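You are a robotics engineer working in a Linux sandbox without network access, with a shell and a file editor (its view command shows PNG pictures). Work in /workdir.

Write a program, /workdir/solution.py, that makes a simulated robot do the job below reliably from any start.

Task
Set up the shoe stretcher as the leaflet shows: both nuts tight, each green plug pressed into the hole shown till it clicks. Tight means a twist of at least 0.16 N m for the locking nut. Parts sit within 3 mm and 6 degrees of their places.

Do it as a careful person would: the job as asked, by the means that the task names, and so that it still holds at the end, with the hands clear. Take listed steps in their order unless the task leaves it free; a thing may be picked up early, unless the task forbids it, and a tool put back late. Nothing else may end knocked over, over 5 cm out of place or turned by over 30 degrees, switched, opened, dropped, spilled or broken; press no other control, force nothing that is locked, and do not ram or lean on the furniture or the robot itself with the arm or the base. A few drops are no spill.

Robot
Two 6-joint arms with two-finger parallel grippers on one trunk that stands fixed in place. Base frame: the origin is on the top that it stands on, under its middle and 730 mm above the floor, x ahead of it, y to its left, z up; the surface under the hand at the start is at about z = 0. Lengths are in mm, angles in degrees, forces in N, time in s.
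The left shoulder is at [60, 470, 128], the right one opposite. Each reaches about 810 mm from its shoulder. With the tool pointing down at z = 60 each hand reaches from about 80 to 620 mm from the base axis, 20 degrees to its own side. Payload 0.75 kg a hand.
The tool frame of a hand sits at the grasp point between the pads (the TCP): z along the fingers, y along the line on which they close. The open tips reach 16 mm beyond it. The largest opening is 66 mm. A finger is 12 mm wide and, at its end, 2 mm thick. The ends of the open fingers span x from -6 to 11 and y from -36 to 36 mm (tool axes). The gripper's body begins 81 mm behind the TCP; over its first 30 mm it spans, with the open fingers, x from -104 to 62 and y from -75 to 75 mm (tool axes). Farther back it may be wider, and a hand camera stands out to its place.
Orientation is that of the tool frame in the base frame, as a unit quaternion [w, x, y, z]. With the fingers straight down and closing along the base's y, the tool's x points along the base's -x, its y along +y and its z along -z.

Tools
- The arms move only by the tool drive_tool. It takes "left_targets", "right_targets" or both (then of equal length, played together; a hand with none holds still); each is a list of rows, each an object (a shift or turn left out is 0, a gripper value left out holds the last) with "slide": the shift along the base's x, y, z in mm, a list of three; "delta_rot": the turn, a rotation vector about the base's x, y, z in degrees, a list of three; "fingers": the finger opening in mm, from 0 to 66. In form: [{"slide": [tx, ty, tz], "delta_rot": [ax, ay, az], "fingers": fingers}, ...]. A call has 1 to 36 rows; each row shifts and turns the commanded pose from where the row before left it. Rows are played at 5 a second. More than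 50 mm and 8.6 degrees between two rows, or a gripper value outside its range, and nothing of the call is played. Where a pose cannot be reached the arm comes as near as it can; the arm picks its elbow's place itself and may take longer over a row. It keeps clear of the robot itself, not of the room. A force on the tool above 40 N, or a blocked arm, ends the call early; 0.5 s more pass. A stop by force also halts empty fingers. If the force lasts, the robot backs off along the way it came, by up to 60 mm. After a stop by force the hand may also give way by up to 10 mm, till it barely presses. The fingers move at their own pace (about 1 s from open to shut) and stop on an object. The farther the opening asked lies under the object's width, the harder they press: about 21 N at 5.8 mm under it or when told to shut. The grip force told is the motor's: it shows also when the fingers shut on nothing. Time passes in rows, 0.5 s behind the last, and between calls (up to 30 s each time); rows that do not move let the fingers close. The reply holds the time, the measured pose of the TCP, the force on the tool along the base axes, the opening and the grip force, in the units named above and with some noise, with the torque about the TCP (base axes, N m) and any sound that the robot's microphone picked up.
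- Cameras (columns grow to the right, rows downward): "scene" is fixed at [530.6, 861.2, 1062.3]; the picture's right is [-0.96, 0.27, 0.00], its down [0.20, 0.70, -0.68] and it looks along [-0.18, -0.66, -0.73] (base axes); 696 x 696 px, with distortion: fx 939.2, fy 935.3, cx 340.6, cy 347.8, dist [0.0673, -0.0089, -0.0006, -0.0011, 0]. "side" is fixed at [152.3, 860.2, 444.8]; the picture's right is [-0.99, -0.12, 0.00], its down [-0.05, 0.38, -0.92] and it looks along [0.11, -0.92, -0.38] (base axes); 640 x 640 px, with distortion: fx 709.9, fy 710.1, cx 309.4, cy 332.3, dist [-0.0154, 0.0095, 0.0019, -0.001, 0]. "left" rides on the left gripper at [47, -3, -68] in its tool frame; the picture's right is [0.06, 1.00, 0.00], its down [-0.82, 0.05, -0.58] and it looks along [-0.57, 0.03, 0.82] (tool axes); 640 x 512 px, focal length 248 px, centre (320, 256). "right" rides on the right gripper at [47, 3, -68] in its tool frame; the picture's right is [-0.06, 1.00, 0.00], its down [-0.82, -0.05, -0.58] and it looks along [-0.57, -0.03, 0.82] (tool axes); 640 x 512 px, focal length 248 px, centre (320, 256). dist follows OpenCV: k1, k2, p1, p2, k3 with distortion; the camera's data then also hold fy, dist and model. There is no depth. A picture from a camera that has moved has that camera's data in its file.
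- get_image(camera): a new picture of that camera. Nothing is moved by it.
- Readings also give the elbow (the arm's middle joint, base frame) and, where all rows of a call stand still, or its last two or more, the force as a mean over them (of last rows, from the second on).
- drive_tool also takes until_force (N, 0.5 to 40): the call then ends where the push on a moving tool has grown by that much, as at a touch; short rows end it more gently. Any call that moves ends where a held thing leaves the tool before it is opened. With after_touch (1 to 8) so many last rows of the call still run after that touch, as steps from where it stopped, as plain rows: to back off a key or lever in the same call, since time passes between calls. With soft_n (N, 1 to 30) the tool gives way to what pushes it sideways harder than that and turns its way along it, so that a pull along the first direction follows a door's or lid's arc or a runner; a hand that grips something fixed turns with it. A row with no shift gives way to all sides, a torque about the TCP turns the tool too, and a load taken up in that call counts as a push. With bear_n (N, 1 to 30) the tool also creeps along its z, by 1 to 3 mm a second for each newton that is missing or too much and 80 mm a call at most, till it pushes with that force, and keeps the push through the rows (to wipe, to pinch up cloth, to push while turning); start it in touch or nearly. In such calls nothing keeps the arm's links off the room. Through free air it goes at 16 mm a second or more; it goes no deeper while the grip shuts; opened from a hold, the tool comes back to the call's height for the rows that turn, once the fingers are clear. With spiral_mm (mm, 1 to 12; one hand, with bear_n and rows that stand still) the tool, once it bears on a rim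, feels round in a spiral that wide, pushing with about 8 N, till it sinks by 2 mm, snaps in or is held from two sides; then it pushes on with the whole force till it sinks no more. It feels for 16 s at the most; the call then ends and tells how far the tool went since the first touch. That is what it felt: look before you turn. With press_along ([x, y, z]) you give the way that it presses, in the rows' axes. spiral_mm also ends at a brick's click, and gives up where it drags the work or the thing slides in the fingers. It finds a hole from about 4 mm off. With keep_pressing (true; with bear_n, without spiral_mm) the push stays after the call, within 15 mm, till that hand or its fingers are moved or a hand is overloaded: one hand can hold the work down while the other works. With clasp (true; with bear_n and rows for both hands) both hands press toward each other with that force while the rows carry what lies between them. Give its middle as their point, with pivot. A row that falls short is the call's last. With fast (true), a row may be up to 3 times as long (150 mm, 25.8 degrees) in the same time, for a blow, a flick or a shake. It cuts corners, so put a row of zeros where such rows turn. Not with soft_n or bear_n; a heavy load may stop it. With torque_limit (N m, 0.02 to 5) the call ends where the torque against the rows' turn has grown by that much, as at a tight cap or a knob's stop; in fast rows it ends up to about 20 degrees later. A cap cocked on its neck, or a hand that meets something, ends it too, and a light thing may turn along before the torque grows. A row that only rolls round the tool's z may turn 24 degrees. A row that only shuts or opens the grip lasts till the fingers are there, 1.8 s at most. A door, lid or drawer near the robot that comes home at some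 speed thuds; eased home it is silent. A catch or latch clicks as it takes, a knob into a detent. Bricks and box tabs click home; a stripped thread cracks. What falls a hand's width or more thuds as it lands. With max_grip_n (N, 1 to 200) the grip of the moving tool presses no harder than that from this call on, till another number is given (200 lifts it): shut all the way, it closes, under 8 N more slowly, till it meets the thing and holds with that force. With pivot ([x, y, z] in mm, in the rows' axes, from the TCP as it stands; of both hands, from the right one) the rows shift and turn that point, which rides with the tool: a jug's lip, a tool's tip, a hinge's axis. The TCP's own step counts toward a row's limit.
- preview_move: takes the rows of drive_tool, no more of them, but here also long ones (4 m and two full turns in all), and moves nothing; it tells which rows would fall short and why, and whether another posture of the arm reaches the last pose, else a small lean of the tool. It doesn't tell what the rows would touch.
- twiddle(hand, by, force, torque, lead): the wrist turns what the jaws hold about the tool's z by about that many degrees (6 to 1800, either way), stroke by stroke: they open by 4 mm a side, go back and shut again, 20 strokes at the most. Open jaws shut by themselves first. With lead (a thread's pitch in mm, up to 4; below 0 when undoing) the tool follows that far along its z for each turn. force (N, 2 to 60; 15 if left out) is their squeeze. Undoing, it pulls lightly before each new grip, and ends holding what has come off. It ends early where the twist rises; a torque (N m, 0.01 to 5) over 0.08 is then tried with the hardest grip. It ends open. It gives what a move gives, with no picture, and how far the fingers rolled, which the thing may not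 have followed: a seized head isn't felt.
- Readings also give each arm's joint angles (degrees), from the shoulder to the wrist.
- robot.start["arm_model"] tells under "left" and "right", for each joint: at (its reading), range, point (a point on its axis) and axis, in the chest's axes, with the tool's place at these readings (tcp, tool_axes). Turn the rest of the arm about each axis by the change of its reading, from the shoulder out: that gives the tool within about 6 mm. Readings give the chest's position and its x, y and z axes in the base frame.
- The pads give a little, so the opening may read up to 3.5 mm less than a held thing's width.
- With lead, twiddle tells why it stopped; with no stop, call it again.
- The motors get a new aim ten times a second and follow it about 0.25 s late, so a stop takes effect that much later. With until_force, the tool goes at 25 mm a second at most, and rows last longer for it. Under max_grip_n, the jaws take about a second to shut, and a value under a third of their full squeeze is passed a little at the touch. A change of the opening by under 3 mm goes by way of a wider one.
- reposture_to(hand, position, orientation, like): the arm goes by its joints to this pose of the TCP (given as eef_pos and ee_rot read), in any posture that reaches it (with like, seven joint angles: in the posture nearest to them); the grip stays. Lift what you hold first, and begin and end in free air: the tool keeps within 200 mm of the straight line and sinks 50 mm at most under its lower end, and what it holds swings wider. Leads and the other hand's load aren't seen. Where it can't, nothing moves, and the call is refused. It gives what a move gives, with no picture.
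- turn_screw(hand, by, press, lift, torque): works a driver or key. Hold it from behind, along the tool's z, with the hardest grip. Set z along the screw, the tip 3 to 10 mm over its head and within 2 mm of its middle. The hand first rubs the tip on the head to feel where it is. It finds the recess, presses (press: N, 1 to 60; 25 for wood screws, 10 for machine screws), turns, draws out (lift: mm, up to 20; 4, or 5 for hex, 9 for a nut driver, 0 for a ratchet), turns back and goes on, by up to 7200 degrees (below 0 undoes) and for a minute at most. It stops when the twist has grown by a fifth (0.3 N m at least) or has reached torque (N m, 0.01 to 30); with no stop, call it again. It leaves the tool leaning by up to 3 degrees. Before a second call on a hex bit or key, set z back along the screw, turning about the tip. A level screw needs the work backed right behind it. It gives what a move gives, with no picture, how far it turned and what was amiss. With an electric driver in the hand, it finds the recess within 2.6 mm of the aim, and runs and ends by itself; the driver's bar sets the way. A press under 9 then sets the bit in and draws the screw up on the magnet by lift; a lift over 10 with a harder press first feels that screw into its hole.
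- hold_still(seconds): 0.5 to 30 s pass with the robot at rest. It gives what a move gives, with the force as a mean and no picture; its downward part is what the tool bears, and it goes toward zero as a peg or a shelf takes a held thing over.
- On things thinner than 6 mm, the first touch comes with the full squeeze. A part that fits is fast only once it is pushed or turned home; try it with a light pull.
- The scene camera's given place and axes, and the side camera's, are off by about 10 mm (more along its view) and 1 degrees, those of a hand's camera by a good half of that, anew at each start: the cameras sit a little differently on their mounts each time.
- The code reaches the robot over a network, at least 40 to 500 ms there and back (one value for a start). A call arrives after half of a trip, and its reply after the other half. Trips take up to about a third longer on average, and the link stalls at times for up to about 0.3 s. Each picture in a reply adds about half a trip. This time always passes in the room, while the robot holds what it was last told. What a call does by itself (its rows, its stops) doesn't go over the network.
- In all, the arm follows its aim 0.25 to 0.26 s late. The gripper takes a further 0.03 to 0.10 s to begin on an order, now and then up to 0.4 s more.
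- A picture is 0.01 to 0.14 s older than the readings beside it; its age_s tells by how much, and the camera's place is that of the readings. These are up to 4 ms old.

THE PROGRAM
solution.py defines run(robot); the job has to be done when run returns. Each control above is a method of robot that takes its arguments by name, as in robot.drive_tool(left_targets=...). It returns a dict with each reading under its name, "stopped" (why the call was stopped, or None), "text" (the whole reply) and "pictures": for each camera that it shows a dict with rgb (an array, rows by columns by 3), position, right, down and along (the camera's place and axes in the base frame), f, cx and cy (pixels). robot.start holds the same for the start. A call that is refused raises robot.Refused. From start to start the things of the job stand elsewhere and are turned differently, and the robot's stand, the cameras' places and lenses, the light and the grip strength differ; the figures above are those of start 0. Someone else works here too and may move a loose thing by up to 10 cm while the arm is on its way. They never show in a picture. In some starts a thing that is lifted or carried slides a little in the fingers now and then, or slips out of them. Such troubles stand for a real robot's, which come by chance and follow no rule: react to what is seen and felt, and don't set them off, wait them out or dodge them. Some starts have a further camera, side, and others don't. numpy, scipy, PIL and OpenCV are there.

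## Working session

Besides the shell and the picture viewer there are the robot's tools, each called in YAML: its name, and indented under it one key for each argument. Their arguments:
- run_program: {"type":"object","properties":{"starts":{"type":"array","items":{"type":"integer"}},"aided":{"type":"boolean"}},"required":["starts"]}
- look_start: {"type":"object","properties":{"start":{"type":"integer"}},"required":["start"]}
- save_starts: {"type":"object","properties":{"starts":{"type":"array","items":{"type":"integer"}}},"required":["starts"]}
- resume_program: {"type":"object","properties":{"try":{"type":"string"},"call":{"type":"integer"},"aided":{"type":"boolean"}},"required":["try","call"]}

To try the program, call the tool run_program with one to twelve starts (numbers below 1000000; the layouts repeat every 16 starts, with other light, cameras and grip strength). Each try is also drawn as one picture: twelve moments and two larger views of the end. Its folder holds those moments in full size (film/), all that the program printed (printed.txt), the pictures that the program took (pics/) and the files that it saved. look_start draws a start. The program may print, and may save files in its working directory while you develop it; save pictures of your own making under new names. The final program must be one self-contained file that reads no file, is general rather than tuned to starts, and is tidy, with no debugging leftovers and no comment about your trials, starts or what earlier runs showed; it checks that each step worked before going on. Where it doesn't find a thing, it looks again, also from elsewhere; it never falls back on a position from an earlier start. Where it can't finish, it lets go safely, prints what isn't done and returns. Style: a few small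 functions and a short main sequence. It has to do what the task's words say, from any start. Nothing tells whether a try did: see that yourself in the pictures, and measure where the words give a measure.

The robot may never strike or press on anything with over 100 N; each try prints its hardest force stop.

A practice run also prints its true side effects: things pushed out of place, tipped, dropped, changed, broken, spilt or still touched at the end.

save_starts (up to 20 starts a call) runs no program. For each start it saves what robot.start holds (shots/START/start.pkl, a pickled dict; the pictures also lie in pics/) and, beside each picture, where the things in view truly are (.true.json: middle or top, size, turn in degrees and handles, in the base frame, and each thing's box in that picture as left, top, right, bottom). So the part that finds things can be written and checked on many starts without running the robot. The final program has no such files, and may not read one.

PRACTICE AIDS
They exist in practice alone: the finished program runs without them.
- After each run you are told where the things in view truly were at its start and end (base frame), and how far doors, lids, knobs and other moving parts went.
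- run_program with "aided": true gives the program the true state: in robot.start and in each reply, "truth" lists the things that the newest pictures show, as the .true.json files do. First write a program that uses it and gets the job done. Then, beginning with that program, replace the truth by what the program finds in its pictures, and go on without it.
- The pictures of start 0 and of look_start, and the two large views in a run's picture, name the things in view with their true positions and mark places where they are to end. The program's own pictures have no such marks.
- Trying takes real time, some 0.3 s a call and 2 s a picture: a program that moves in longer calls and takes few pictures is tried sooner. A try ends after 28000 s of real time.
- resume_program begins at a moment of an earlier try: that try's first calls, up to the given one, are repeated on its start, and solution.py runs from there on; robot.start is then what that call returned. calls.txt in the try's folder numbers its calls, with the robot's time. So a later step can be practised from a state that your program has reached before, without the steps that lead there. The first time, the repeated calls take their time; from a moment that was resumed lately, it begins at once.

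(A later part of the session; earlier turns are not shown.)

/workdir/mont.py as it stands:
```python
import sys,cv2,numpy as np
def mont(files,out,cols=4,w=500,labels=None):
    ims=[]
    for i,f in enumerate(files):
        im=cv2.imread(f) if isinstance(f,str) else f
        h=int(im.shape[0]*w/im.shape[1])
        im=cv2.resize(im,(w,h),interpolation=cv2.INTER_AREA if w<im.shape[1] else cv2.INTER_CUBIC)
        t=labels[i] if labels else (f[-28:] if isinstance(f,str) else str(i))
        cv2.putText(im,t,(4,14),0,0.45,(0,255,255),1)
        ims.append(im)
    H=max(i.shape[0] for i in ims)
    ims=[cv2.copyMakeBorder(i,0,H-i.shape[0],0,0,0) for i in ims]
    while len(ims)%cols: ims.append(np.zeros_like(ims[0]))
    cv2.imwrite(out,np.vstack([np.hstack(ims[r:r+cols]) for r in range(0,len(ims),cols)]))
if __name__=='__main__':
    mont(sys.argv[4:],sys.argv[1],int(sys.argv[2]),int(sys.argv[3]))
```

run_program:
  starts: [155,156,157,158,159,161,162,165]
  aided: true

```text
start 155: the program ran to its end; ended at 1404 s after 828 calls; force stops 26, the hardest at 58 N; side effects: stretch toe11 is still touched; picture: runs/042_start155/film.png
truly, at the start (base frame, mm): long pale toe block middle [380.0, 133.0, 38.0], turned -90.0 degrees; short pale toe block middle [154.0, -74.0, 26.0], turned -16.0 degrees; pale heel block middle [412.0, 300.0, 32.0], turned -90.0 degrees; long dark toe block middle [380.0, -243.0, 38.0], turned -90.0 degrees; short dark toe block middle [390.0, -322.0, 38.0], turned -90.0 degrees; dark heel block middle [412.0, -410.0, 32.0], turned -90.0 degrees; bunion plug middle [148.0, 116.0, 11.0], turned -89.0 degrees; bunion plug middle [258.0, 149.0, 23.0], turned 119.0 degrees; locking nut middle [155.0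, 47.0, 8.0], turned -3.0 degrees; bunion plug middle [243.0, -423.0, 23.0], turned 21.0 degrees; bunion plug middle [129.0, -289.0, 9.0], turned -128.0 degrees; locking nut middle [333.0, -376.0, 20.0], turned 92.0 degrees; shoe stretcher bed middle [350.0, -55.0, 53.0], turned -90.0 degrees; cream work board middle [350.0, -55.0, 12.0], turned -90.0 degrees; shoe stretcher leaflet middle [638.0, -47.0, 133.0], turned -91.0 degrees
truly, at the end (base frame, mm): long pale toe block middle [290.0, -10.0, 66.0], turned -90.0 degrees; short pale toe block middle [300.0, 46.0, 66.0], turned -90.0 degrees; pale heel block middle [447.0, 19.0, 60.0], turned -90.0 degrees; long dark toe block middle [291.0, -98.0, 66.0], turned -90.0 degrees; short dark toe block middle [268.0, -491.0, 231.0], turned -90.0 degrees; dark heel block middle [447.0, -125.0, 60.0], turned -90.0 degrees; bunion plug middle [148.0, 116.0, 11.0], turned -89.0 degrees; bunion plug middle [258.0, 149.0, 23.0], turned 119.0 degrees; locking nut middle [155.0, 47.0, 8.0], turned -3.0 degrees; bunion plug middle [244.0, -423.0, 23.0], turned 21.0 degrees; bunion plug middle [129.0, -289.0, 9.0], turned -128.0 degrees; locking nut middle [334.0, -375.0, 20.0], turned 92.0 degrees
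GAVE UP the short dark toe block cannot be fitted
Giving up: stopped in row 2 (right hand): the force on the tool passed its limit at 50 N (the readings are from after the stop); the commanded pose is now the measured one
Not done: short dark toe block

start 156: the program ran to its end; ended at 1878 s after 1034 calls; force stops 2, the hardest at 44 N; side effects: none; picture: runs/042_start156/film.png
truly, at the start (base frame, mm): long pale toe block middle [380.0, 133.0, 38.0], turned -90.0 degrees; short pale toe block middle [390.0, 212.0, 38.0], turned -90.0 degrees; pale heel block middle [412.0, 300.0, 32.0], turned -90.0 degrees; long dark toe block middle [380.0, -243.0, 38.0], turned -90.0 degrees; short dark toe block middle [501.0, -346.0, 38.0], turned 9.0 degrees; dark heel block middle [412.0, -410.0, 32.0], turned -90.0 degrees; bunion plug middle [245.0, 113.0, 23.0], turned 14.0 degrees; bunion plug middle [164.0, 176.0, 11.0], turned 95.0 degrees; locking nut middle [177.0, 129.0, 14.0], turned 87.0 degrees; bunion plug middle [427.0, -494.0, 11.0], turned -121.0 degrees; bunion plug middle [245.0, -392.0, 23.0], turned 56.0 degrees; locking nut middle [341.0, -443.0, 20.0], turned -118.0 degrees; shoe stretcher bed middle [350.0, -55.0, 53.0], turned -90.0 degrees; cream work board middle [350.0, -55.0, 12.0], turned -90.0 degrees; shoe stretcher leaflet middle [625.0, -49.0, 133.0], turned -90.0 degrees
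truly, at the end (base frame, mm): long pale toe block middle [290.0, -11.0, 66.0], turned -90.0 degrees; short pale toe block middle [300.0, 44.0, 66.0], turned -90.0 degrees; pale heel block middle [448.0, 17.0, 60.0], turned -90.0 degrees; long dark toe block middle [291.0, -99.0, 66.0], turned -90.0 degrees; short dark toe block middle [301.0, -154.0, 66.0], turned -90.0 degrees; dark heel block middle [511.0, -202.0, 35.0], turned -91.0 degrees; bunion plug middle [245.0, 113.0, 23.0], turned 14.0 degrees; bunion plug middle [164.0, 176.0, 11.0], turned 95.0 degrees; locking nut middle [177.0, 129.0, 14.0], turned 87.0 degrees; bunion plug middle [427.0, -494.0, 11.0], turned -121.0 degrees; bunion plug middle [245.0, -392.0, 23.0], turned 56.0 degrees; locking nut middle [341.0, -443.0, 20.0], turned -118.0 degrees
GAVE UP the dark heel block cannot be fitted
Not done: dark heel block, long pale toe block, short pale toe block, long dark toe block, short dark toe block

start 157: the program ran to its end; ended at 1082 s after 626 calls; force stops 0; side effects: none; picture: runs/042_start157/film.png
truly, at the start (base frame, mm): long pale toe block middle [380.0, 83.0, 38.0], turned -90.0 degrees; short pale toe block middle [390.0, 162.0, 38.0], turned -90.0 degrees; pale heel block middle [412.0, 250.0, 32.0], turned -90.0 degrees; long dark toe block middle [413.0, -290.0, 38.0], turned -96.0 degrees; short dark toe block middle [390.0, -372.0, 38.0], turned -90.0 degrees; dark heel block middle [412.0, -460.0, 32.0], turned -90.0 degrees; bunion plug middle [206.0, 57.0, 23.0], turned 13.0 degrees; bunion plug middle [157.0, 145.0, 11.0], turned -14.0 degrees; locking nut middle [310.0, 250.0, 20.0], turned -90.0 degrees; bunion plug middle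 [287.0, -538.0, 11.0], turned -40.0 degrees; bunion plug middle [157.0, -183.0, 11.0], turned 23.0 degrees; locking nut middle [207.0, -475.0, 20.0], turned 149.0 degrees; shoe stretcher bed middle [350.0, -105.0, 53.0], turned -90.0 degrees; cream work board middle [350.0, -105.0, 12.0], turned -90.0 degrees; door lever middle [771.0, 712.0, 291.0], turned to -0.0 degrees (shut 0.0, open 40.0)
truly, at the end (base frame, mm): long pale toe block middle [290.0, -61.0, 66.0], turned -90.0 degrees; short pale toe block middle [300.0, -5.0, 66.0], turned -90.0 degrees; pale heel block middle [448.0, -32.0, 60.0], turned -90.0 degrees; long dark toe block middle [291.0, -149.0, 66.0], turned -90.0 degrees; short dark toe block middle [301.0, -205.0, 66.0], turned -91.0 degrees; dark heel block middle [448.0, -177.0, 60.0], turned -90.0 degrees; bunion plug middle [206.0, 57.0, 23.0], turned 13.0 degrees; bunion plug middle [157.0, 145.0, 11.0], turned -14.0 degrees; locking nut middle [310.0, 250.0, 20.0], turned -90.0 degrees; bunion plug middle [287.0, -538.0, 11.0], turned -40.0 degrees; bunion plug middle [157.0, -183.0, 11.0], turned 23.0 degrees; locking nut middle [207.0, -475.0, 20.0], turned 149.0 degrees; shoe stretcher bed middle [350.0, -105.0, 53.0], turned -90.0 degrees; cream work board middle [350.0, -105.0, 12.0], turned -90.0 degrees
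truly, parts that move: door lever turns from 0 (shut) to 40 (open) degrees: -0 at the start, -0 to -0 on the way, -0 at the end
The shoe stretcher is set up.

start 158: the program crashed; ended at 1903 s after 978 calls; force stops 0; side effects: none; picture: runs/042_start158/film.png
truly, at the start (base frame, mm): long pale toe block middle [136.0, -4.0, 26.0], turned -144.0 degrees; short pale toe block middle [390.0, 212.0, 38.0], turned -90.0 degrees; pale heel block middle [412.0, 300.0, 32.0], turned -90.0 degrees; long dark toe block middle [380.0, -243.0, 38.0], turned -90.0 degrees; short dark toe block middle [390.0, -322.0, 38.0], turned -90.0 degrees; dark heel block middle [412.0, -410.0, 32.0], turned -90.0 degrees; bunion plug middle [496.0, 225.0, 23.0], turned 149.0 degrees; bunion plug middle [152.0, -106.0, 11.0], turned -122.0 degrees; locking nut middle [154.0, 107.0, 8.0], turned 132.0 degrees; bunion plug middle [278.0, -418.0, 23.0], turned 1.0 degrees; bunion plug middle [230.0, -412.0, 23.0], turned 35.0 degrees; locking nut middle [260.0, -253.0, 20.0], turned 114.0 degrees; shoe stretcher bed middle [350.0, -55.0, 53.0], turned -90.0 degrees; cream work board middle [350.0, -55.0, 12.0], turned -90.0 degrees; shoe stretcher leaflet middle [633.0, -85.0, 133.0], turned -90.0 degrees
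truly, at the end (base frame, mm): long pale toe block middle [320.0, 138.0, 30.0], turned 115.0 degrees; short pale toe block middle [301.0, 44.0, 66.0], turned -90.0 degrees; pale heel block middle [448.0, 17.0, 60.0], turned -90.0 degrees; long dark toe block middle [392.0, -251.0, 30.0], turned 24.0 degrees; short dark toe block middle [390.0, -323.0, 38.0], turned -90.0 degrees; dark heel block middle [448.0, -127.0, 60.0], turned -90.0 degrees; bunion plug middle [496.0, 225.0, 23.0], turned 149.0 degrees; bunion plug middle [152.0, -106.0, 11.0], turned -122.0 degrees; locking nut middle [154.0, 107.0, 8.0], turned 132.0 degrees; bunion plug middle [278.0, -418.0, 23.0], turned 1.0 degrees; bunion plug middle [230.0, -412.0, 23.0], turned 35.0 degrees; locking nut middle [260.0, -253.0, 20.0], turned 119.0 degrees; shoe stretcher bed middle [350.0, -55.0, 53.0], turned -90.0 degrees; cream work board middle [350.0, -55.0, 12.0], turned -90.0 degrees; shoe stretcher leaflet middle [633.0, -85.0, 133.0], turned -90.0 degrees; red work board middle [480.0, -55.0, -228.0], turned -90.0 degrees
GAVE UP the long pale toe block cannot be fitted
Giving up: dev cap
Traceback (most recent call last):
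  File "solution.py", line 1719, in run
    stand_clear(bench)
    ~~~~~~~~~~~^^^^^^^
  File "solution.py", line 1702, in stand_clear
    step(bench)
    ~~~~^^^^^^^
  File "solution.py", line 1493, in recover
    arm.line(arm.tool @ shift(z=-40), 0.5)
    ~~~~~~~~^^^^^^^^^^^^^^^^^^^^^^^^^^^^^^
  File "solution.py", line 670, in line
    return self.follow(self.angles_for(tools), pace, **options)
           ~~~~~~~~~~~^^^^^^^^^^^^^^^^^^^^^^^^^^^^^^^^^^^^^^^^^
  File "solution.py", line 659, in follow
    stopped = self.play(aims + aims[-1:] * int(length[-1] > 0.5), **options)
  File "solution.py", line 630, in play
    reply = self.robot.drive_tool(**{self.name + "_targets": rows}, **options)
  File "solution.py", line 1763, in call
    if m.t>CAP or os.path.exists('/workdir/STOP'): raise TimeoutError('dev cap')
                                                   ^^^^^^^^^^^^^^^^^^^^^^^^^^^^^
TimeoutError: dev cap

start 159: the program ran to its end; ended at 1310 s after 743 calls; force stops 0; side effects: none; picture: runs/042_start159/film.png
truly, at the start (base frame, mm): long pale toe block middle [380.0, 183.0, 38.0], turned -90.0 degrees; short pale toe block middle [390.0, 262.0, 38.0], turned -90.0 degrees; pale heel block middle [412.0, 350.0, 32.0], turned -90.0 degrees; long dark toe block middle [380.0, -193.0, 38.0], turned -90.0 degrees; short dark toe block middle [175.0, -336.0, 33.0], turned -157.0 degrees; dark heel block middle [412.0, -360.0, 32.0], turned -90.0 degrees; bunion plug middle [181.0, 225.0, 11.0], turned 21.0 degrees; bunion plug middle [451.0, 456.0, 11.0], turned -121.0 degrees; locking nut middle [245.0, 165.0, 20.0], turned -103.0 degrees; bunion plug middle [184.0, -27.0, 11.0], turned 100.0 degrees; bunion plug middle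 [272.0, -234.0, 23.0], turned 0.0 degrees; locking nut middle [454.0, -446.0, 8.0], turned 66.0 degrees; shoe stretcher bed middle [350.0, -5.0, 53.0], turned -90.0 degrees; cream work board middle [350.0, -5.0, 12.0], turned -90.0 degrees; shoe stretcher leaflet middle [633.0, -13.0, 133.0], turned -91.0 degrees
truly, at the end (base frame, mm): long pale toe block middle [290.0, 39.0, 66.0], turned -89.0 degrees; short pale toe block middle [300.0, 94.0, 66.0], turned -90.0 degrees; pale heel block middle [447.0, 67.0, 60.0], turned -90.0 degrees; long dark toe block middle [290.0, -50.0, 66.0], turned -89.0 degrees; short dark toe block middle [300.0, -104.0, 66.0], turned -90.0 degrees; dark heel block middle [447.0, -76.0, 60.0], turned -90.0 degrees; bunion plug middle [181.0, 225.0, 11.0], turned 21.0 degrees; bunion plug middle [451.0, 456.0, 11.0], turned -121.0 degrees; locking nut middle [245.0, 165.0, 20.0], turned -103.0 degrees; bunion plug middle [184.0, -27.0, 11.0], turned 100.0 degrees; bunion plug middle [272.0, -234.0, 23.0], turned 0.0 degrees; locking nut middle [454.0, -446.0, 8.0], turned 66.0 degrees
The shoe stretcher is set up.

start 161: the program ran to its end; ended at 1453 s after 829 calls; force stops 0; side effects: none; picture: runs/042_start161/film.png
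truly, at the start (base frame, mm): long pale toe block middle [380.0, 133.0, 38.0], turned -90.0 degrees; short pale toe block middle [390.0, 212.0, 38.0], turned -90.0 degrees; pale heel block middle [412.0, 300.0, 32.0], turned -90.0 degrees; long dark toe block middle [380.0, -243.0, 38.0], turned -90.0 degrees; short dark toe block middle [406.0, -321.0, 38.0], turned 88.0 degrees; dark heel block middle [412.0, -410.0, 32.0], turned -90.0 degrees; bunion plug middle [496.0, 262.0, 23.0], turned -49.0 degrees; bunion plug middle [524.0, 147.0, 12.0], turned -30.0 degrees; locking nut middle [259.0, 131.0, 20.0], turned 84.0 degrees; bunion plug middle [272.0, -235.0, 23.0], turned -123.0 degrees; bunion plug middle [130.0, -284.0, 10.0], turned -90.0 degrees; locking nut middle [279.0, -445.0, 20.0], turned -78.0 degrees; shoe stretcher bed middle [350.0, -55.0, 53.0], turned -90.0 degrees; cream work board middle [350.0, -55.0, 12.0], turned -90.0 degrees; shoe stretcher leaflet middle [630.0, -55.0, 133.0], turned -90.0 degrees
truly, at the end (base frame, mm): long pale toe block middle [356.0, 149.0, 31.0], turned -97.0 degrees; short pale toe block middle [300.0, 44.0, 66.0], turned -90.0 degrees; pale heel block middle [447.0, 17.0, 60.0], turned -90.0 degrees; long dark toe block middle [290.0, -99.0, 66.0], turned -90.0 degrees; short dark toe block middle [300.0, -154.0, 66.0], turned -90.0 degrees; dark heel block middle [447.0, -127.0, 60.0], turned -90.0 degrees; bunion plug middle [496.0, 262.0, 23.0], turned -49.0 degrees; bunion plug middle [529.0, 172.0, 11.0], turned -43.0 degrees; locking nut middle [259.0, 131.0, 20.0], turned 84.0 degrees; bunion plug middle [272.0, -235.0, 23.0], turned -123.0 degrees; bunion plug middle [130.0, -284.0, 10.0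], turned -90.0 degrees; locking nut middle [279.0, -445.0, 20.0], turned -78.0 degrees
GAVE UP the long pale toe block cannot be fitted
Not done: long pale toe block, short pale toe block, long dark toe block, short dark toe block

start 162: the program crashed; ended at 1919 s after 970 calls; force stops 0; side effects: none; picture: runs/042_start162/film.png
truly, at the start (base frame, mm): long pale toe block middle [380.0, 183.0, 38.0], turned -90.0 degrees; short pale toe block middle [390.0, 262.0, 38.0], turned -90.0 degrees; pale heel block middle [412.0, 350.0, 32.0], turned -90.0 degrees; long dark toe block middle [380.0, -193.0, 38.0], turned -90.0 degrees; short dark toe block middle [390.0, -272.0, 38.0], turned -90.0 degrees; dark heel block middle [412.0, -360.0, 32.0], turned -90.0 degrees; bunion plug middle [148.0, 259.0, 11.0], turned 152.0 degrees; bunion plug middle [154.0, 77.0, 11.0], turned 34.0 degrees; locking nut middle [208.0, 224.0, 20.0], turned 4.0 degrees; bunion plug middle [238.0, -347.0, 23.0], turned 122.0 degrees; bunion plug middle [293.0, -350.0, 23.0], turned 70.0 degrees; locking nut middle [142.0, -192.0, 8.0], turned -130.0 degrees; shoe stretcher bed middle [350.0, -5.0, 53.0], turned -90.0 degrees; cream work board middle [350.0, -5.0, 12.0], turned -90.0 degrees; shoe stretcher leaflet middle [620.0, 90.0, 133.0], turned -90.0 degrees
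truly, at the end (base frame, mm): long pale toe block middle [341.0, 160.0, 31.0], turned -72.0 degrees; short pale toe block middle [300.0, 94.0, 66.0], turned -90.0 degrees; pale heel block middle [447.0, 67.0, 60.0], turned -90.0 degrees; long dark toe block middle [276.0, -159.0, 37.0], turned 90.0 degrees; short dark toe block middle [390.0, -272.0, 38.0], turned -90.0 degrees; dark heel block middle [447.0, -77.0, 60.0], turned -90.0 degrees; bunion plug middle [148.0, 259.0, 11.0], turned 152.0 degrees; bunion plug middle [154.0, 77.0, 11.0], turned 34.0 degrees; locking nut middle [208.0, 224.0, 20.0], turned 4.0 degrees; bunion plug middle [238.0, -347.0, 23.0], turned 122.0 degrees; bunion plug middle [293.0, -350.0, 23.0], turned 70.0 degrees; locking nut middle [142.0, -192.0, 8.0], turned -130.0 degrees; shoe stretcher bed middle [350.0, -5.0, 53.0], turned -90.0 degrees; cream work board middle [350.0, -5.0, 12.0], turned -90.0 degrees; shoe stretcher leaflet middle [620.0, 90.0, 133.0], turned -90.0 degrees
GAVE UP the long pale toe block cannot be fitted
Giving up: dev cap
Traceback (most recent call last):
  File "solution.py", line 1719, in run
    stand_clear(bench)
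    ~~~~~~~~~~~^^^^^^^
  File "solution.py", line 1702, in stand_clear
    step(bench)
    ~~~~^^^^^^^
  File "solution.py", line 1494, in recover
    arm.rest()
    ~~~~~~~~^^
  File "solution.py", line 618, in rest
    self.read(self.robot.reposture_to(hand=self.name, position=list(tool[:3, 3]), orientation=list(quaternion),
              ~~~~~~~~~~~~~~~~~~~~~~~^^^^^^^^^^^^^^^^^^^^^^^^^^^^^^^^^^^^^^^^^^^^^^^^^^^^^^^^^^^^^^^^^^^^^^^^^^
  File "solution.py", line 1763, in call
    if m.t>CAP or os.path.exists('/workdir/STOP'): raise TimeoutError('dev cap')
                                                   ^^^^^^^^^^^^^^^^^^^^^^^^^^^^^
TimeoutError: dev cap

start 165: the program crashed; ended at 1906 s after 893 calls; force stops 0; side effects: none; picture: runs/042_start165/film.png
truly, at the start (base frame, mm): long pale toe block middle [380.0, 133.0, 38.0], turned -90.0 degrees; short pale toe block middle [390.0, 212.0, 38.0], turned -90.0 degrees; pale heel block middle [412.0, 300.0, 32.0], turned -90.0 degrees; long dark toe block middle [380.0, -243.0, 38.0], turned -90.0 degrees; short dark toe block middle [390.0, -322.0, 38.0], turned -90.0 degrees; dark heel block middle [412.0, -410.0, 32.0], turned -90.0 degrees; bunion plug middle [156.0, 190.0, 11.0], turned -156.0 degrees; bunion plug middle [474.0, 348.0, 27.0], turned 129.0 degrees; locking nut middle [226.0, 136.0, 20.0], turned -28.0 degrees; bunion plug middle [429.0, -528.0, 11.0], turned -52.0 degrees; bunion plug middle [152.0, -214.0, 11.0], turned 166.0 degrees; locking nut middle [184.0, -335.0, 12.0], turned -142.0 degrees; shoe stretcher bed middle [350.0, -55.0, 53.0], turned -90.0 degrees; cream work board middle [350.0, -55.0, 12.0], turned -90.0 degrees; shoe stretcher leaflet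 middle [634.0, -46.0, 133.0], turned -92.0 degrees
truly, at the end (base frame, mm): long pale toe block middle [290.0, -11.0, 66.0], turned -91.0 degrees; short pale toe block middle [301.0, 44.0, 66.0], turned -90.0 degrees; pale heel block middle [528.0, 141.0, 26.0], turned -1.0 degrees; long dark toe block middle [290.0, -99.0, 66.0], turned -91.0 degrees; short dark toe block middle [231.0, -138.0, 62.0], turned -90.0 degrees; dark heel block middle [447.0, -127.0, 60.0], turned -90.0 degrees; bunion plug middle [156.0, 190.0, 11.0], turned -156.0 degrees; bunion plug middle [474.0, 315.0, 23.0], turned -127.0 degrees; locking nut middle [226.0, 136.0, 20.0], turned -28.0 degrees; bunion plug middle [429.0, -528.0, 11.0], turned -52.0 degrees; bunion plug middle [152.0, -214.0, 11.0], turned 166.0 degrees; locking nut middle [184.0, -335.0, 11.0], turned -149.0 degrees; shoe stretcher bed middle [350.0, -55.0, 53.0], turned -90.0 degrees; cream work board middle [350.0, -55.0, 12.0], turned -90.0 degrees; shoe stretcher leaflet middle [635.0, -47.0, 133.0], turned -92.0 degrees
GAVE UP the pale heel block cannot be fitted
Giving up: dev cap
Traceback (most recent call last):
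  File "solution.py", line 1719, in run
    stand_clear(bench)
    ~~~~~~~~~~~^^^^^^^
  File "solution.py", line 1702, in stand_clear
    step(bench)
    ~~~~^^^^^^^
  File "solution.py", line 1494, in recover
    arm.rest()
    ~~~~~~~~^^
  File "solution.py", line 618, in rest
    self.read(self.robot.reposture_to(hand=self.name, position=list(tool[:3, 3]), orientation=list(quaternion),
              ~~~~~~~~~~~~~~~~~~~~~~~^^^^^^^^^^^^^^^^^^^^^^^^^^^^^^^^^^^^^^^^^^^^^^^^^^^^^^^^^^^^^^^^^^^^^^^^^^
  File "solution.py", line 1763, in call
    if m.t>CAP or os.path.exists('/workdir/STOP'): raise TimeoutError('dev cap')
                                                   ^^^^^^^^^^^^^^^^^^^^^^^^^^^^^
TimeoutError: dev cap
```

```bash
cd /workdir
cat > sm2.sh <<'EOF'
grep -E "INJECT|TROUBLE|move t|  push |GOAL|GAVE|survey|TIGHT" $1/log.txt | grep -v "injected drop" | sed -e 's/ block//; s/stopped in row [0-9]* //; s/the force on the tool passed its limit/FORCE/; s/(the readings.*//; s/\.0,/,/g; s/  */ /g' | cut -c1-${2:-120} | uniq -c | sed 's/^ *1 //; s/^ *//'
EOF
sh sm2.sh runs/042_start155 | tail -32 | head -22; grep -n "FORCE\|passed its limit" runs/042_start155/log.txt | head -3 | cut -c1-200
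```

```text
move t880 long dark toe right [ 0. 0. 0. -0. 0.] [ 29. -188. 38.] -> [ 10. -63. 40.] tilt 0
INJECT long dark toe swing [ -16. -131. 118.]
survey 0 [('long dark toe', -15, -169, 30, 89, 1.03)]
move t926 long dark toe right [ 31.7 5.5 7.1 -145. 3. ] [ -15. -169. 31.] -> [ 40. 263. 12.] tilt 91
move t994 long dark toe left [12.2 3.4 8.9 40. 0. ] [ 13. 245. 81.] -> [ 10. -63. 40.] tilt 90
GOAL long dark toe t1041
move t1041 short dark toe right [ 0.6 0. 0.6 -0. 0. ] [ 40. -267. 37.] -> [ 10. -81. 40.] tilt 0
INJECT short dark toe over [ -52. -101. 100.]
TROUBLE (right hand): FORCE at 47 N 
TROUBLE (right hand): FORCE at 42 N 
TROUBLE (right hand): FORCE at 49 N 
TROUBLE (right hand): FORCE at 45 N 
TROUBLE (right hand): FORCE at 40 N 
TROUBLE (right hand): FORCE at 54 N 
TROUBLE (right hand): FORCE at 53 N 
TROUBLE (right hand): FORCE at 46 N 
TROUBLE (right hand): FORCE at 49 N 
TROUBLE (right hand): FORCE at 42 N 
2  TROUBLE (right hand): FORCE at 46 N 
TROUBLE (right hand): FORCE at 51 N 
TROUBLE (right hand): FORCE at 43 N 
TROUBLE (right hand): FORCE at 47 N 
284:   [627 drive_tool t1078] stopped in row 3 (right hand): the force on the tool passed its limit at 47 N (the readings are from after the stop); the commanded pose is now the measured one
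285:  TROUBLE stopped in row 3 (right hand): the force on the tool passed its limit at 47 N (the readings are from after the stop); the commanded pose is now the measured one
287:   [635 drive_tool t1091] stopped in row 2 (right hand): the force on the tool passed its limit at 42 N (the readings are from after the stop); the commanded pose is now the measured one
```

```bash
cd /workdir && python3 mont.py tmp/a.png 2 600 runs/042_start155/film/10_* runs/042_start155/film/11_*
```

```text
(no output)
```

View /workdir/tmp/a.png

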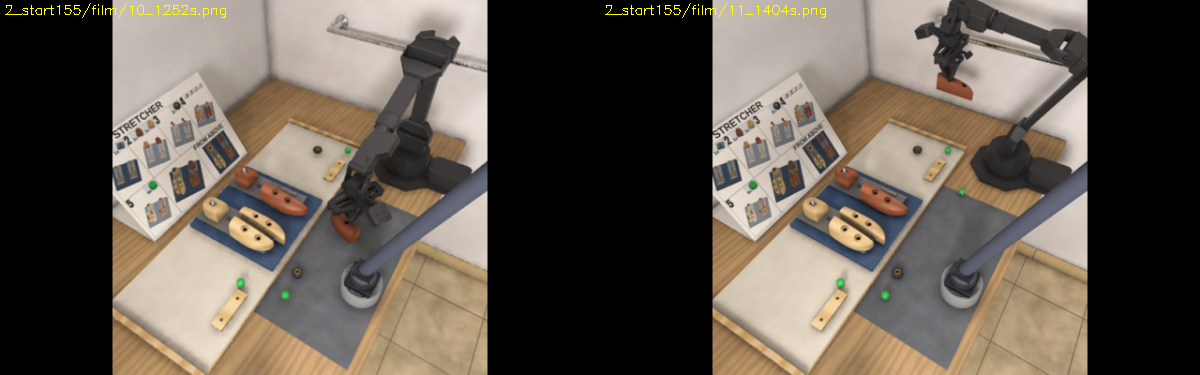

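```bash
cd /workdir && for s in 158 161; do echo == $s; sh sm2.sh runs/042_start$s 110 | grep -v "^survey . \[('dark heel\|GOAL" | awk '/INJECT long pale/{f=1} f' | head -32; done
```

```text
== 158
INJECT long pale toe over [-65. 48. 111.]
survey 0 [('long pale toe', -65, 77, 69, 85, 1.02)]
push long pale toe right 0.1 [-65. 77. 69.] [43. 46. 0.] z [ 0. 0. -1.] y [-0.97 0.26 0. ]
TROUBLE the long pale toe cannot be gripped
survey 0 [('long pale toe', -38, 101, 70, 86, 1.01)]
push long pale toe left 0.1 [-38. 102. 70.] [-33. -54. 0.] z [-0. -0. -1.] y [ 1. -0. 0.]
TROUBLE the long pale toe cannot be gripped
survey 0 [('long pale toe', -44, 79, 69, 85, 1.03)]
push long pale toe left 0.4 [-44. 79. 69.] [-10. -91. 0.] z [-0. 0. -1.] y [-0. -1. 0.]
TROUBLE the long pale toe cannot be gripped
survey 0 [('long pale toe', -39, 79, 69, 85, 1.0)]
push long pale toe right 0.6 [-39. 79. 70.] [10. 91. 0.] z [-0.04 0.13 -0.99] y [0.97 0.26 0. ]
TROUBLE the long pale toe cannot be gripped
survey 0 [('long pale toe', -40, 179, 30, 98, 0.98)]
push long pale toe right 1.6 [-40. 177. 29.] [63. -1. 0.] z [ 0.07 0.27 -0.96] y [-0.97 0.26 0. ]
TROUBLE the long pale toe cannot be gripped
survey 0 [('long pale toe', -42, 185, 30, 91, 0.97)]
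push long pale toe left 1.1 [-42. 186. 29.] [46. 18. 0.] z [-0.03 0.02 -1. ] y [0.5 0.87 0. ]
TROUBLE the long pale toe cannot be gripped
survey 0 [('long pale toe', -21, 200, 30, 92, 0.99)]
push long pale toe left 2.0 [-22. 200. 30.] [-46. -18. 0.] z [ 0.07 0.12 -0.99] y [-0.87 0.5 0. ]
TROUBLE the long pale toe cannot be gripped
survey 0 [('long pale toe', -29, 195, 30, 92, 0.95)]
GAVE UP the long pale toe cannot be fitted
move t1164 short pale toe left [4.4 1. 3.3 5. 0. ] [ 40. 267. 38.] -> [10. 81. 40.] tilt 1
INJECT short pale toe swing [ -1. 161. 98.]
survey 0 [('short pale toe', 3, 120, 60, 40, 1.0)]
push short pale toe left 4.6 [ 2. 120. 60.] [-46. 0. 0.] z [-0. 0. -1.] y [-0.97 -0.26 0. ]
TROUBLE the short pale toe cannot be gripped
survey 0 [('short pale toe', -23, 119, 60, 44, 1.0)]
push short pale toe right 3.1 [-23. 119. 60.] [46. 0. 0.] z [ 0.1 -0. -0.99] y [-0. -1. 0.]
TROUBLE the short pale toe cannot be gripped
== 161
INJECT long pale toe swing [-13. 121. 142.]
survey 0 [('long pale toe', -10, 172, 31, 89, 0.92)]
push long pale toe left 3.2 [-10. 172. 31.] [72. 56. 0.] z [-0. -0. -1.] y [ 1. -0. 0.]
TROUBLE the long pale toe cannot be gripped
survey 0 [('long pale toe', 20, 201, 30, 89, 0.98)]
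push long pale toe left 0.9 [ 20. 201. 31.] [ 58. -25. 0.] z [ 0. -0. -1.] y [0.26 0.97 0. ]
TROUBLE the long pale toe cannot be gripped
survey 0 [('long pale toe', 36, 189, 30, 89, 0.94)]
push long pale toe left 0.7 [ 34. 190. 31.] [44. 22. 0.] z [ 0.03 -0. -1. ] y [-0. -1. 0.]
TROUBLE the long pale toe cannot be gripped
survey 0 [('long pale toe', 50, 200, 30, 88, 0.98)]
push long pale toe left 0.7 [ 50. 201. 31.] [-48. -13. 0.] z [ 0. -0. -1.] y [0.87 0.5 0. ]
TROUBLE the long pale toe cannot be gripped
survey 0 [('long pale toe', 36, 192, 31, 88, 0.91)]
push long pale toe left 1.2 [ 36. 193. 31.] [61. 17. 0.] z [-0.02 -0.03 -1. ] y [-0.87 0.5 0. ]
TROUBLE the long pale toe cannot be gripped
survey 0 [('long pale toe', 67, 206, 30, 89, 0.89)]
push long pale toe left 4.7 [ 67. 207. 31.] [-91. -4. 0.] z [-0. -0. -1.] y [ 0.71 -0.71 0. ]
TROUBLE the long pale toe cannot be gripped
survey 0 [('long pale toe', 35, 191, 30, 89, 0.97)]
push long pale toe left 2.4 [ 34. 191. 31.] [-44. 23. 0.] z [-0.03 -0.01 -1. ] y [-0.26 0.97 0. ]
TROUBLE the long pale toe cannot be gripped
survey 0 [('long pale toe', 7, 204, 31, 89, 0.96)]
GAVE UP the long pale toe cannot be fitted
move t915 short pale toe left [ 3.4 1.2 2.3 -0. 0. ] [ 40. 267. 38.] -> [10. 81. 40.] tilt 0
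INJECT short pale toe swing [ 23. 199. 100.]
survey 0 [('short pale toe', 33, 254, 30, 85, 0.86)]
move t961 short pale toe left [ 35.1 10.4 5.7 -45. 3. ] [ 33. 251. 30.] -> [-19. 342. 12.] tilt 97
move t1027 short pale toe left [11.9 4.1 7.8 35. 0. ] [ -2. 317. 73.] -> [10. 81. 40.] tilt 90
move t1082 long dark toe right [ 0.1 0. 0. -0. 0. ] [ 29. -188. 38.] -> [ 10. -63. 40.] tilt 0
INJECT long dark toe over [-57. -41. 106.]
survey 0 [('long dark toe', -58, 0, 47, 92, 0.96)]
```

```bash
cd /workdir && ls && wc -l src/*.py && cat mk.sh fin.sh && cat exp_drop.py
```

```text
ba.py
devlib.py
devlog.py
dl.sh
dv.py
ed.py
exp.py
exp_drop.py
exp_inject.py
exp_push.py
fin.sh
geo.py
lay.py
lint.py
mk.sh
mock.py
mock0.py
mont.py
o0.txt
o1.txt
pics
plot.py
runs
shots
sm.sh
sm2.sh
solution.py
src
src_bak10
src_bak11
src_bak12
src_bak13
src_bak14
src_bak15
src_bak16
src_bak5
src_bak8
src_bak9
start0
t1.py
t10.py
t100.py
t101.py
t102.py
t102.sh
t11.py
t12.py
t13.py
t14.py
t15.py
t16.py
t17.py
t18.py
t19.py
t2.py
t20.py
t21.py
t22.py
t23.py
t24.py
t25.py
t26.py
t27.py
t28.py
t29.py
t3.py
t30.py
t31.py
t32.py
t33.py
t34.py
t35.py
t36.py
t37.py
t38.py
t39.py
t4.py
t40.py
t41.py
t42.py
t43.py
t44.py
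t45.py
t46.py
t47.py
t48.py
t49.py
t5.py
t50.py
t51.py
t52.py
t53.py
t54.py
t55.py
t56.py
t57.py
t58.py
t59.py
t6.py
t60.py
t61.py
t62.py
t63.py
t64.py
t65.py
t66.py
t67.py
t68.py
t69.py
t7.py
t70.py
t71.py
t72.py
t73.py
t74.py
t75.py
t76.py
t77.py
t78.py
t79.py
t8.py
t80.py
t81.py
t82.py
t83.py
t84.py
t85.py
t86.py
t87.py
t88.py
t9.py
t90.py
t91.py
t92.py
t93.py
t94.py
t95.py
t96.py
t97.py
t98.py
t99.py
tl.sh
tmp
   84 src/a_geom.py
  217 src/b_fit.py
  106 src/c_shapes.py
   34 src/d_kin.py
  298 src/e_arm.py
  215 src/f_find.py
  225 src/g_plan.py
  414 src/h_work.py
  129 src/i_main.py
 1722 total
cd /workdir; cat src/[a-y]_*.py devlog.py $1 > solution.py; python3 -c "import runpy;runpy.run_path('solution.py')"
cd /workdir; cat src/[a-y]_*.py | grep -v '#D$' > solution.py; python3 lint.py solution.py
CAP=1900
S=int(os.getcwd().split('start')[-1]) if 'start' in os.getcwd() else 0
_leaflet=leaflet;_seat=seat;_achieve=achieve;_swing=Arm.swing_to;RNG=np.random.default_rng(S);DONE=set();ARMED=[]
def leaflet():
    g=_leaflet();return g[:2]+g[4:8]
def drop(arm,how):
    note('INJECT',arm.held.kind.name,how,(arm.tool@arm.held.pose@shift(*arm.held.kind.middle))[:3,3].round())
    arm.play([arm.aim]*3,min(arm.opening+10,66));raise Trouble('injected drop')
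def swing_to(arm,goal,**o):
    if ARMED:
        ARMED.clear();d=np.linalg.norm(difference(arm.tool,goal)[:3]);f=max(1-RNG.uniform(0,130)/d,.2)
        a=arm.angles+(arm.angles_for(goal)-arm.angles)*f;a[3:5]+=RNG.normal(size=2)*3;arm.follow([a]);drop(arm,'swing')
    return _swing(arm,goal,**o)
Arm.swing_to=swing_to
def seat(bench,arm,goal):
    if goal.caught and goal.kind.name not in DONE and ('toe' in goal.kind.name or (S+len(goal.kind.name)+('pale' in goal.kind.name))%2):
        DONE.add(goal.kind.name)
        if RNG.random()<.55: ARMED.append(1)
        bench.travel(arm,shift(*RNG.normal(size=2)*(2,3),goal.clear+RNG.uniform(20,35))@goal.pose@inv(arm.held.pose));drop(arm,'over')
    return _seat(bench,arm,goal)
def achieve(bench,goals):
    goals=[g for g in goals if g.tries<24]
    try: _achieve(bench,goals)
    except Trouble as t:
        note('GAVE UP',t);print('GAVE UP',t);recover(bench);achieve(bench,goals)
_print=print
def print(*a,**k):
    if a[0]!='Trying again:': _print(*a,**k)
```

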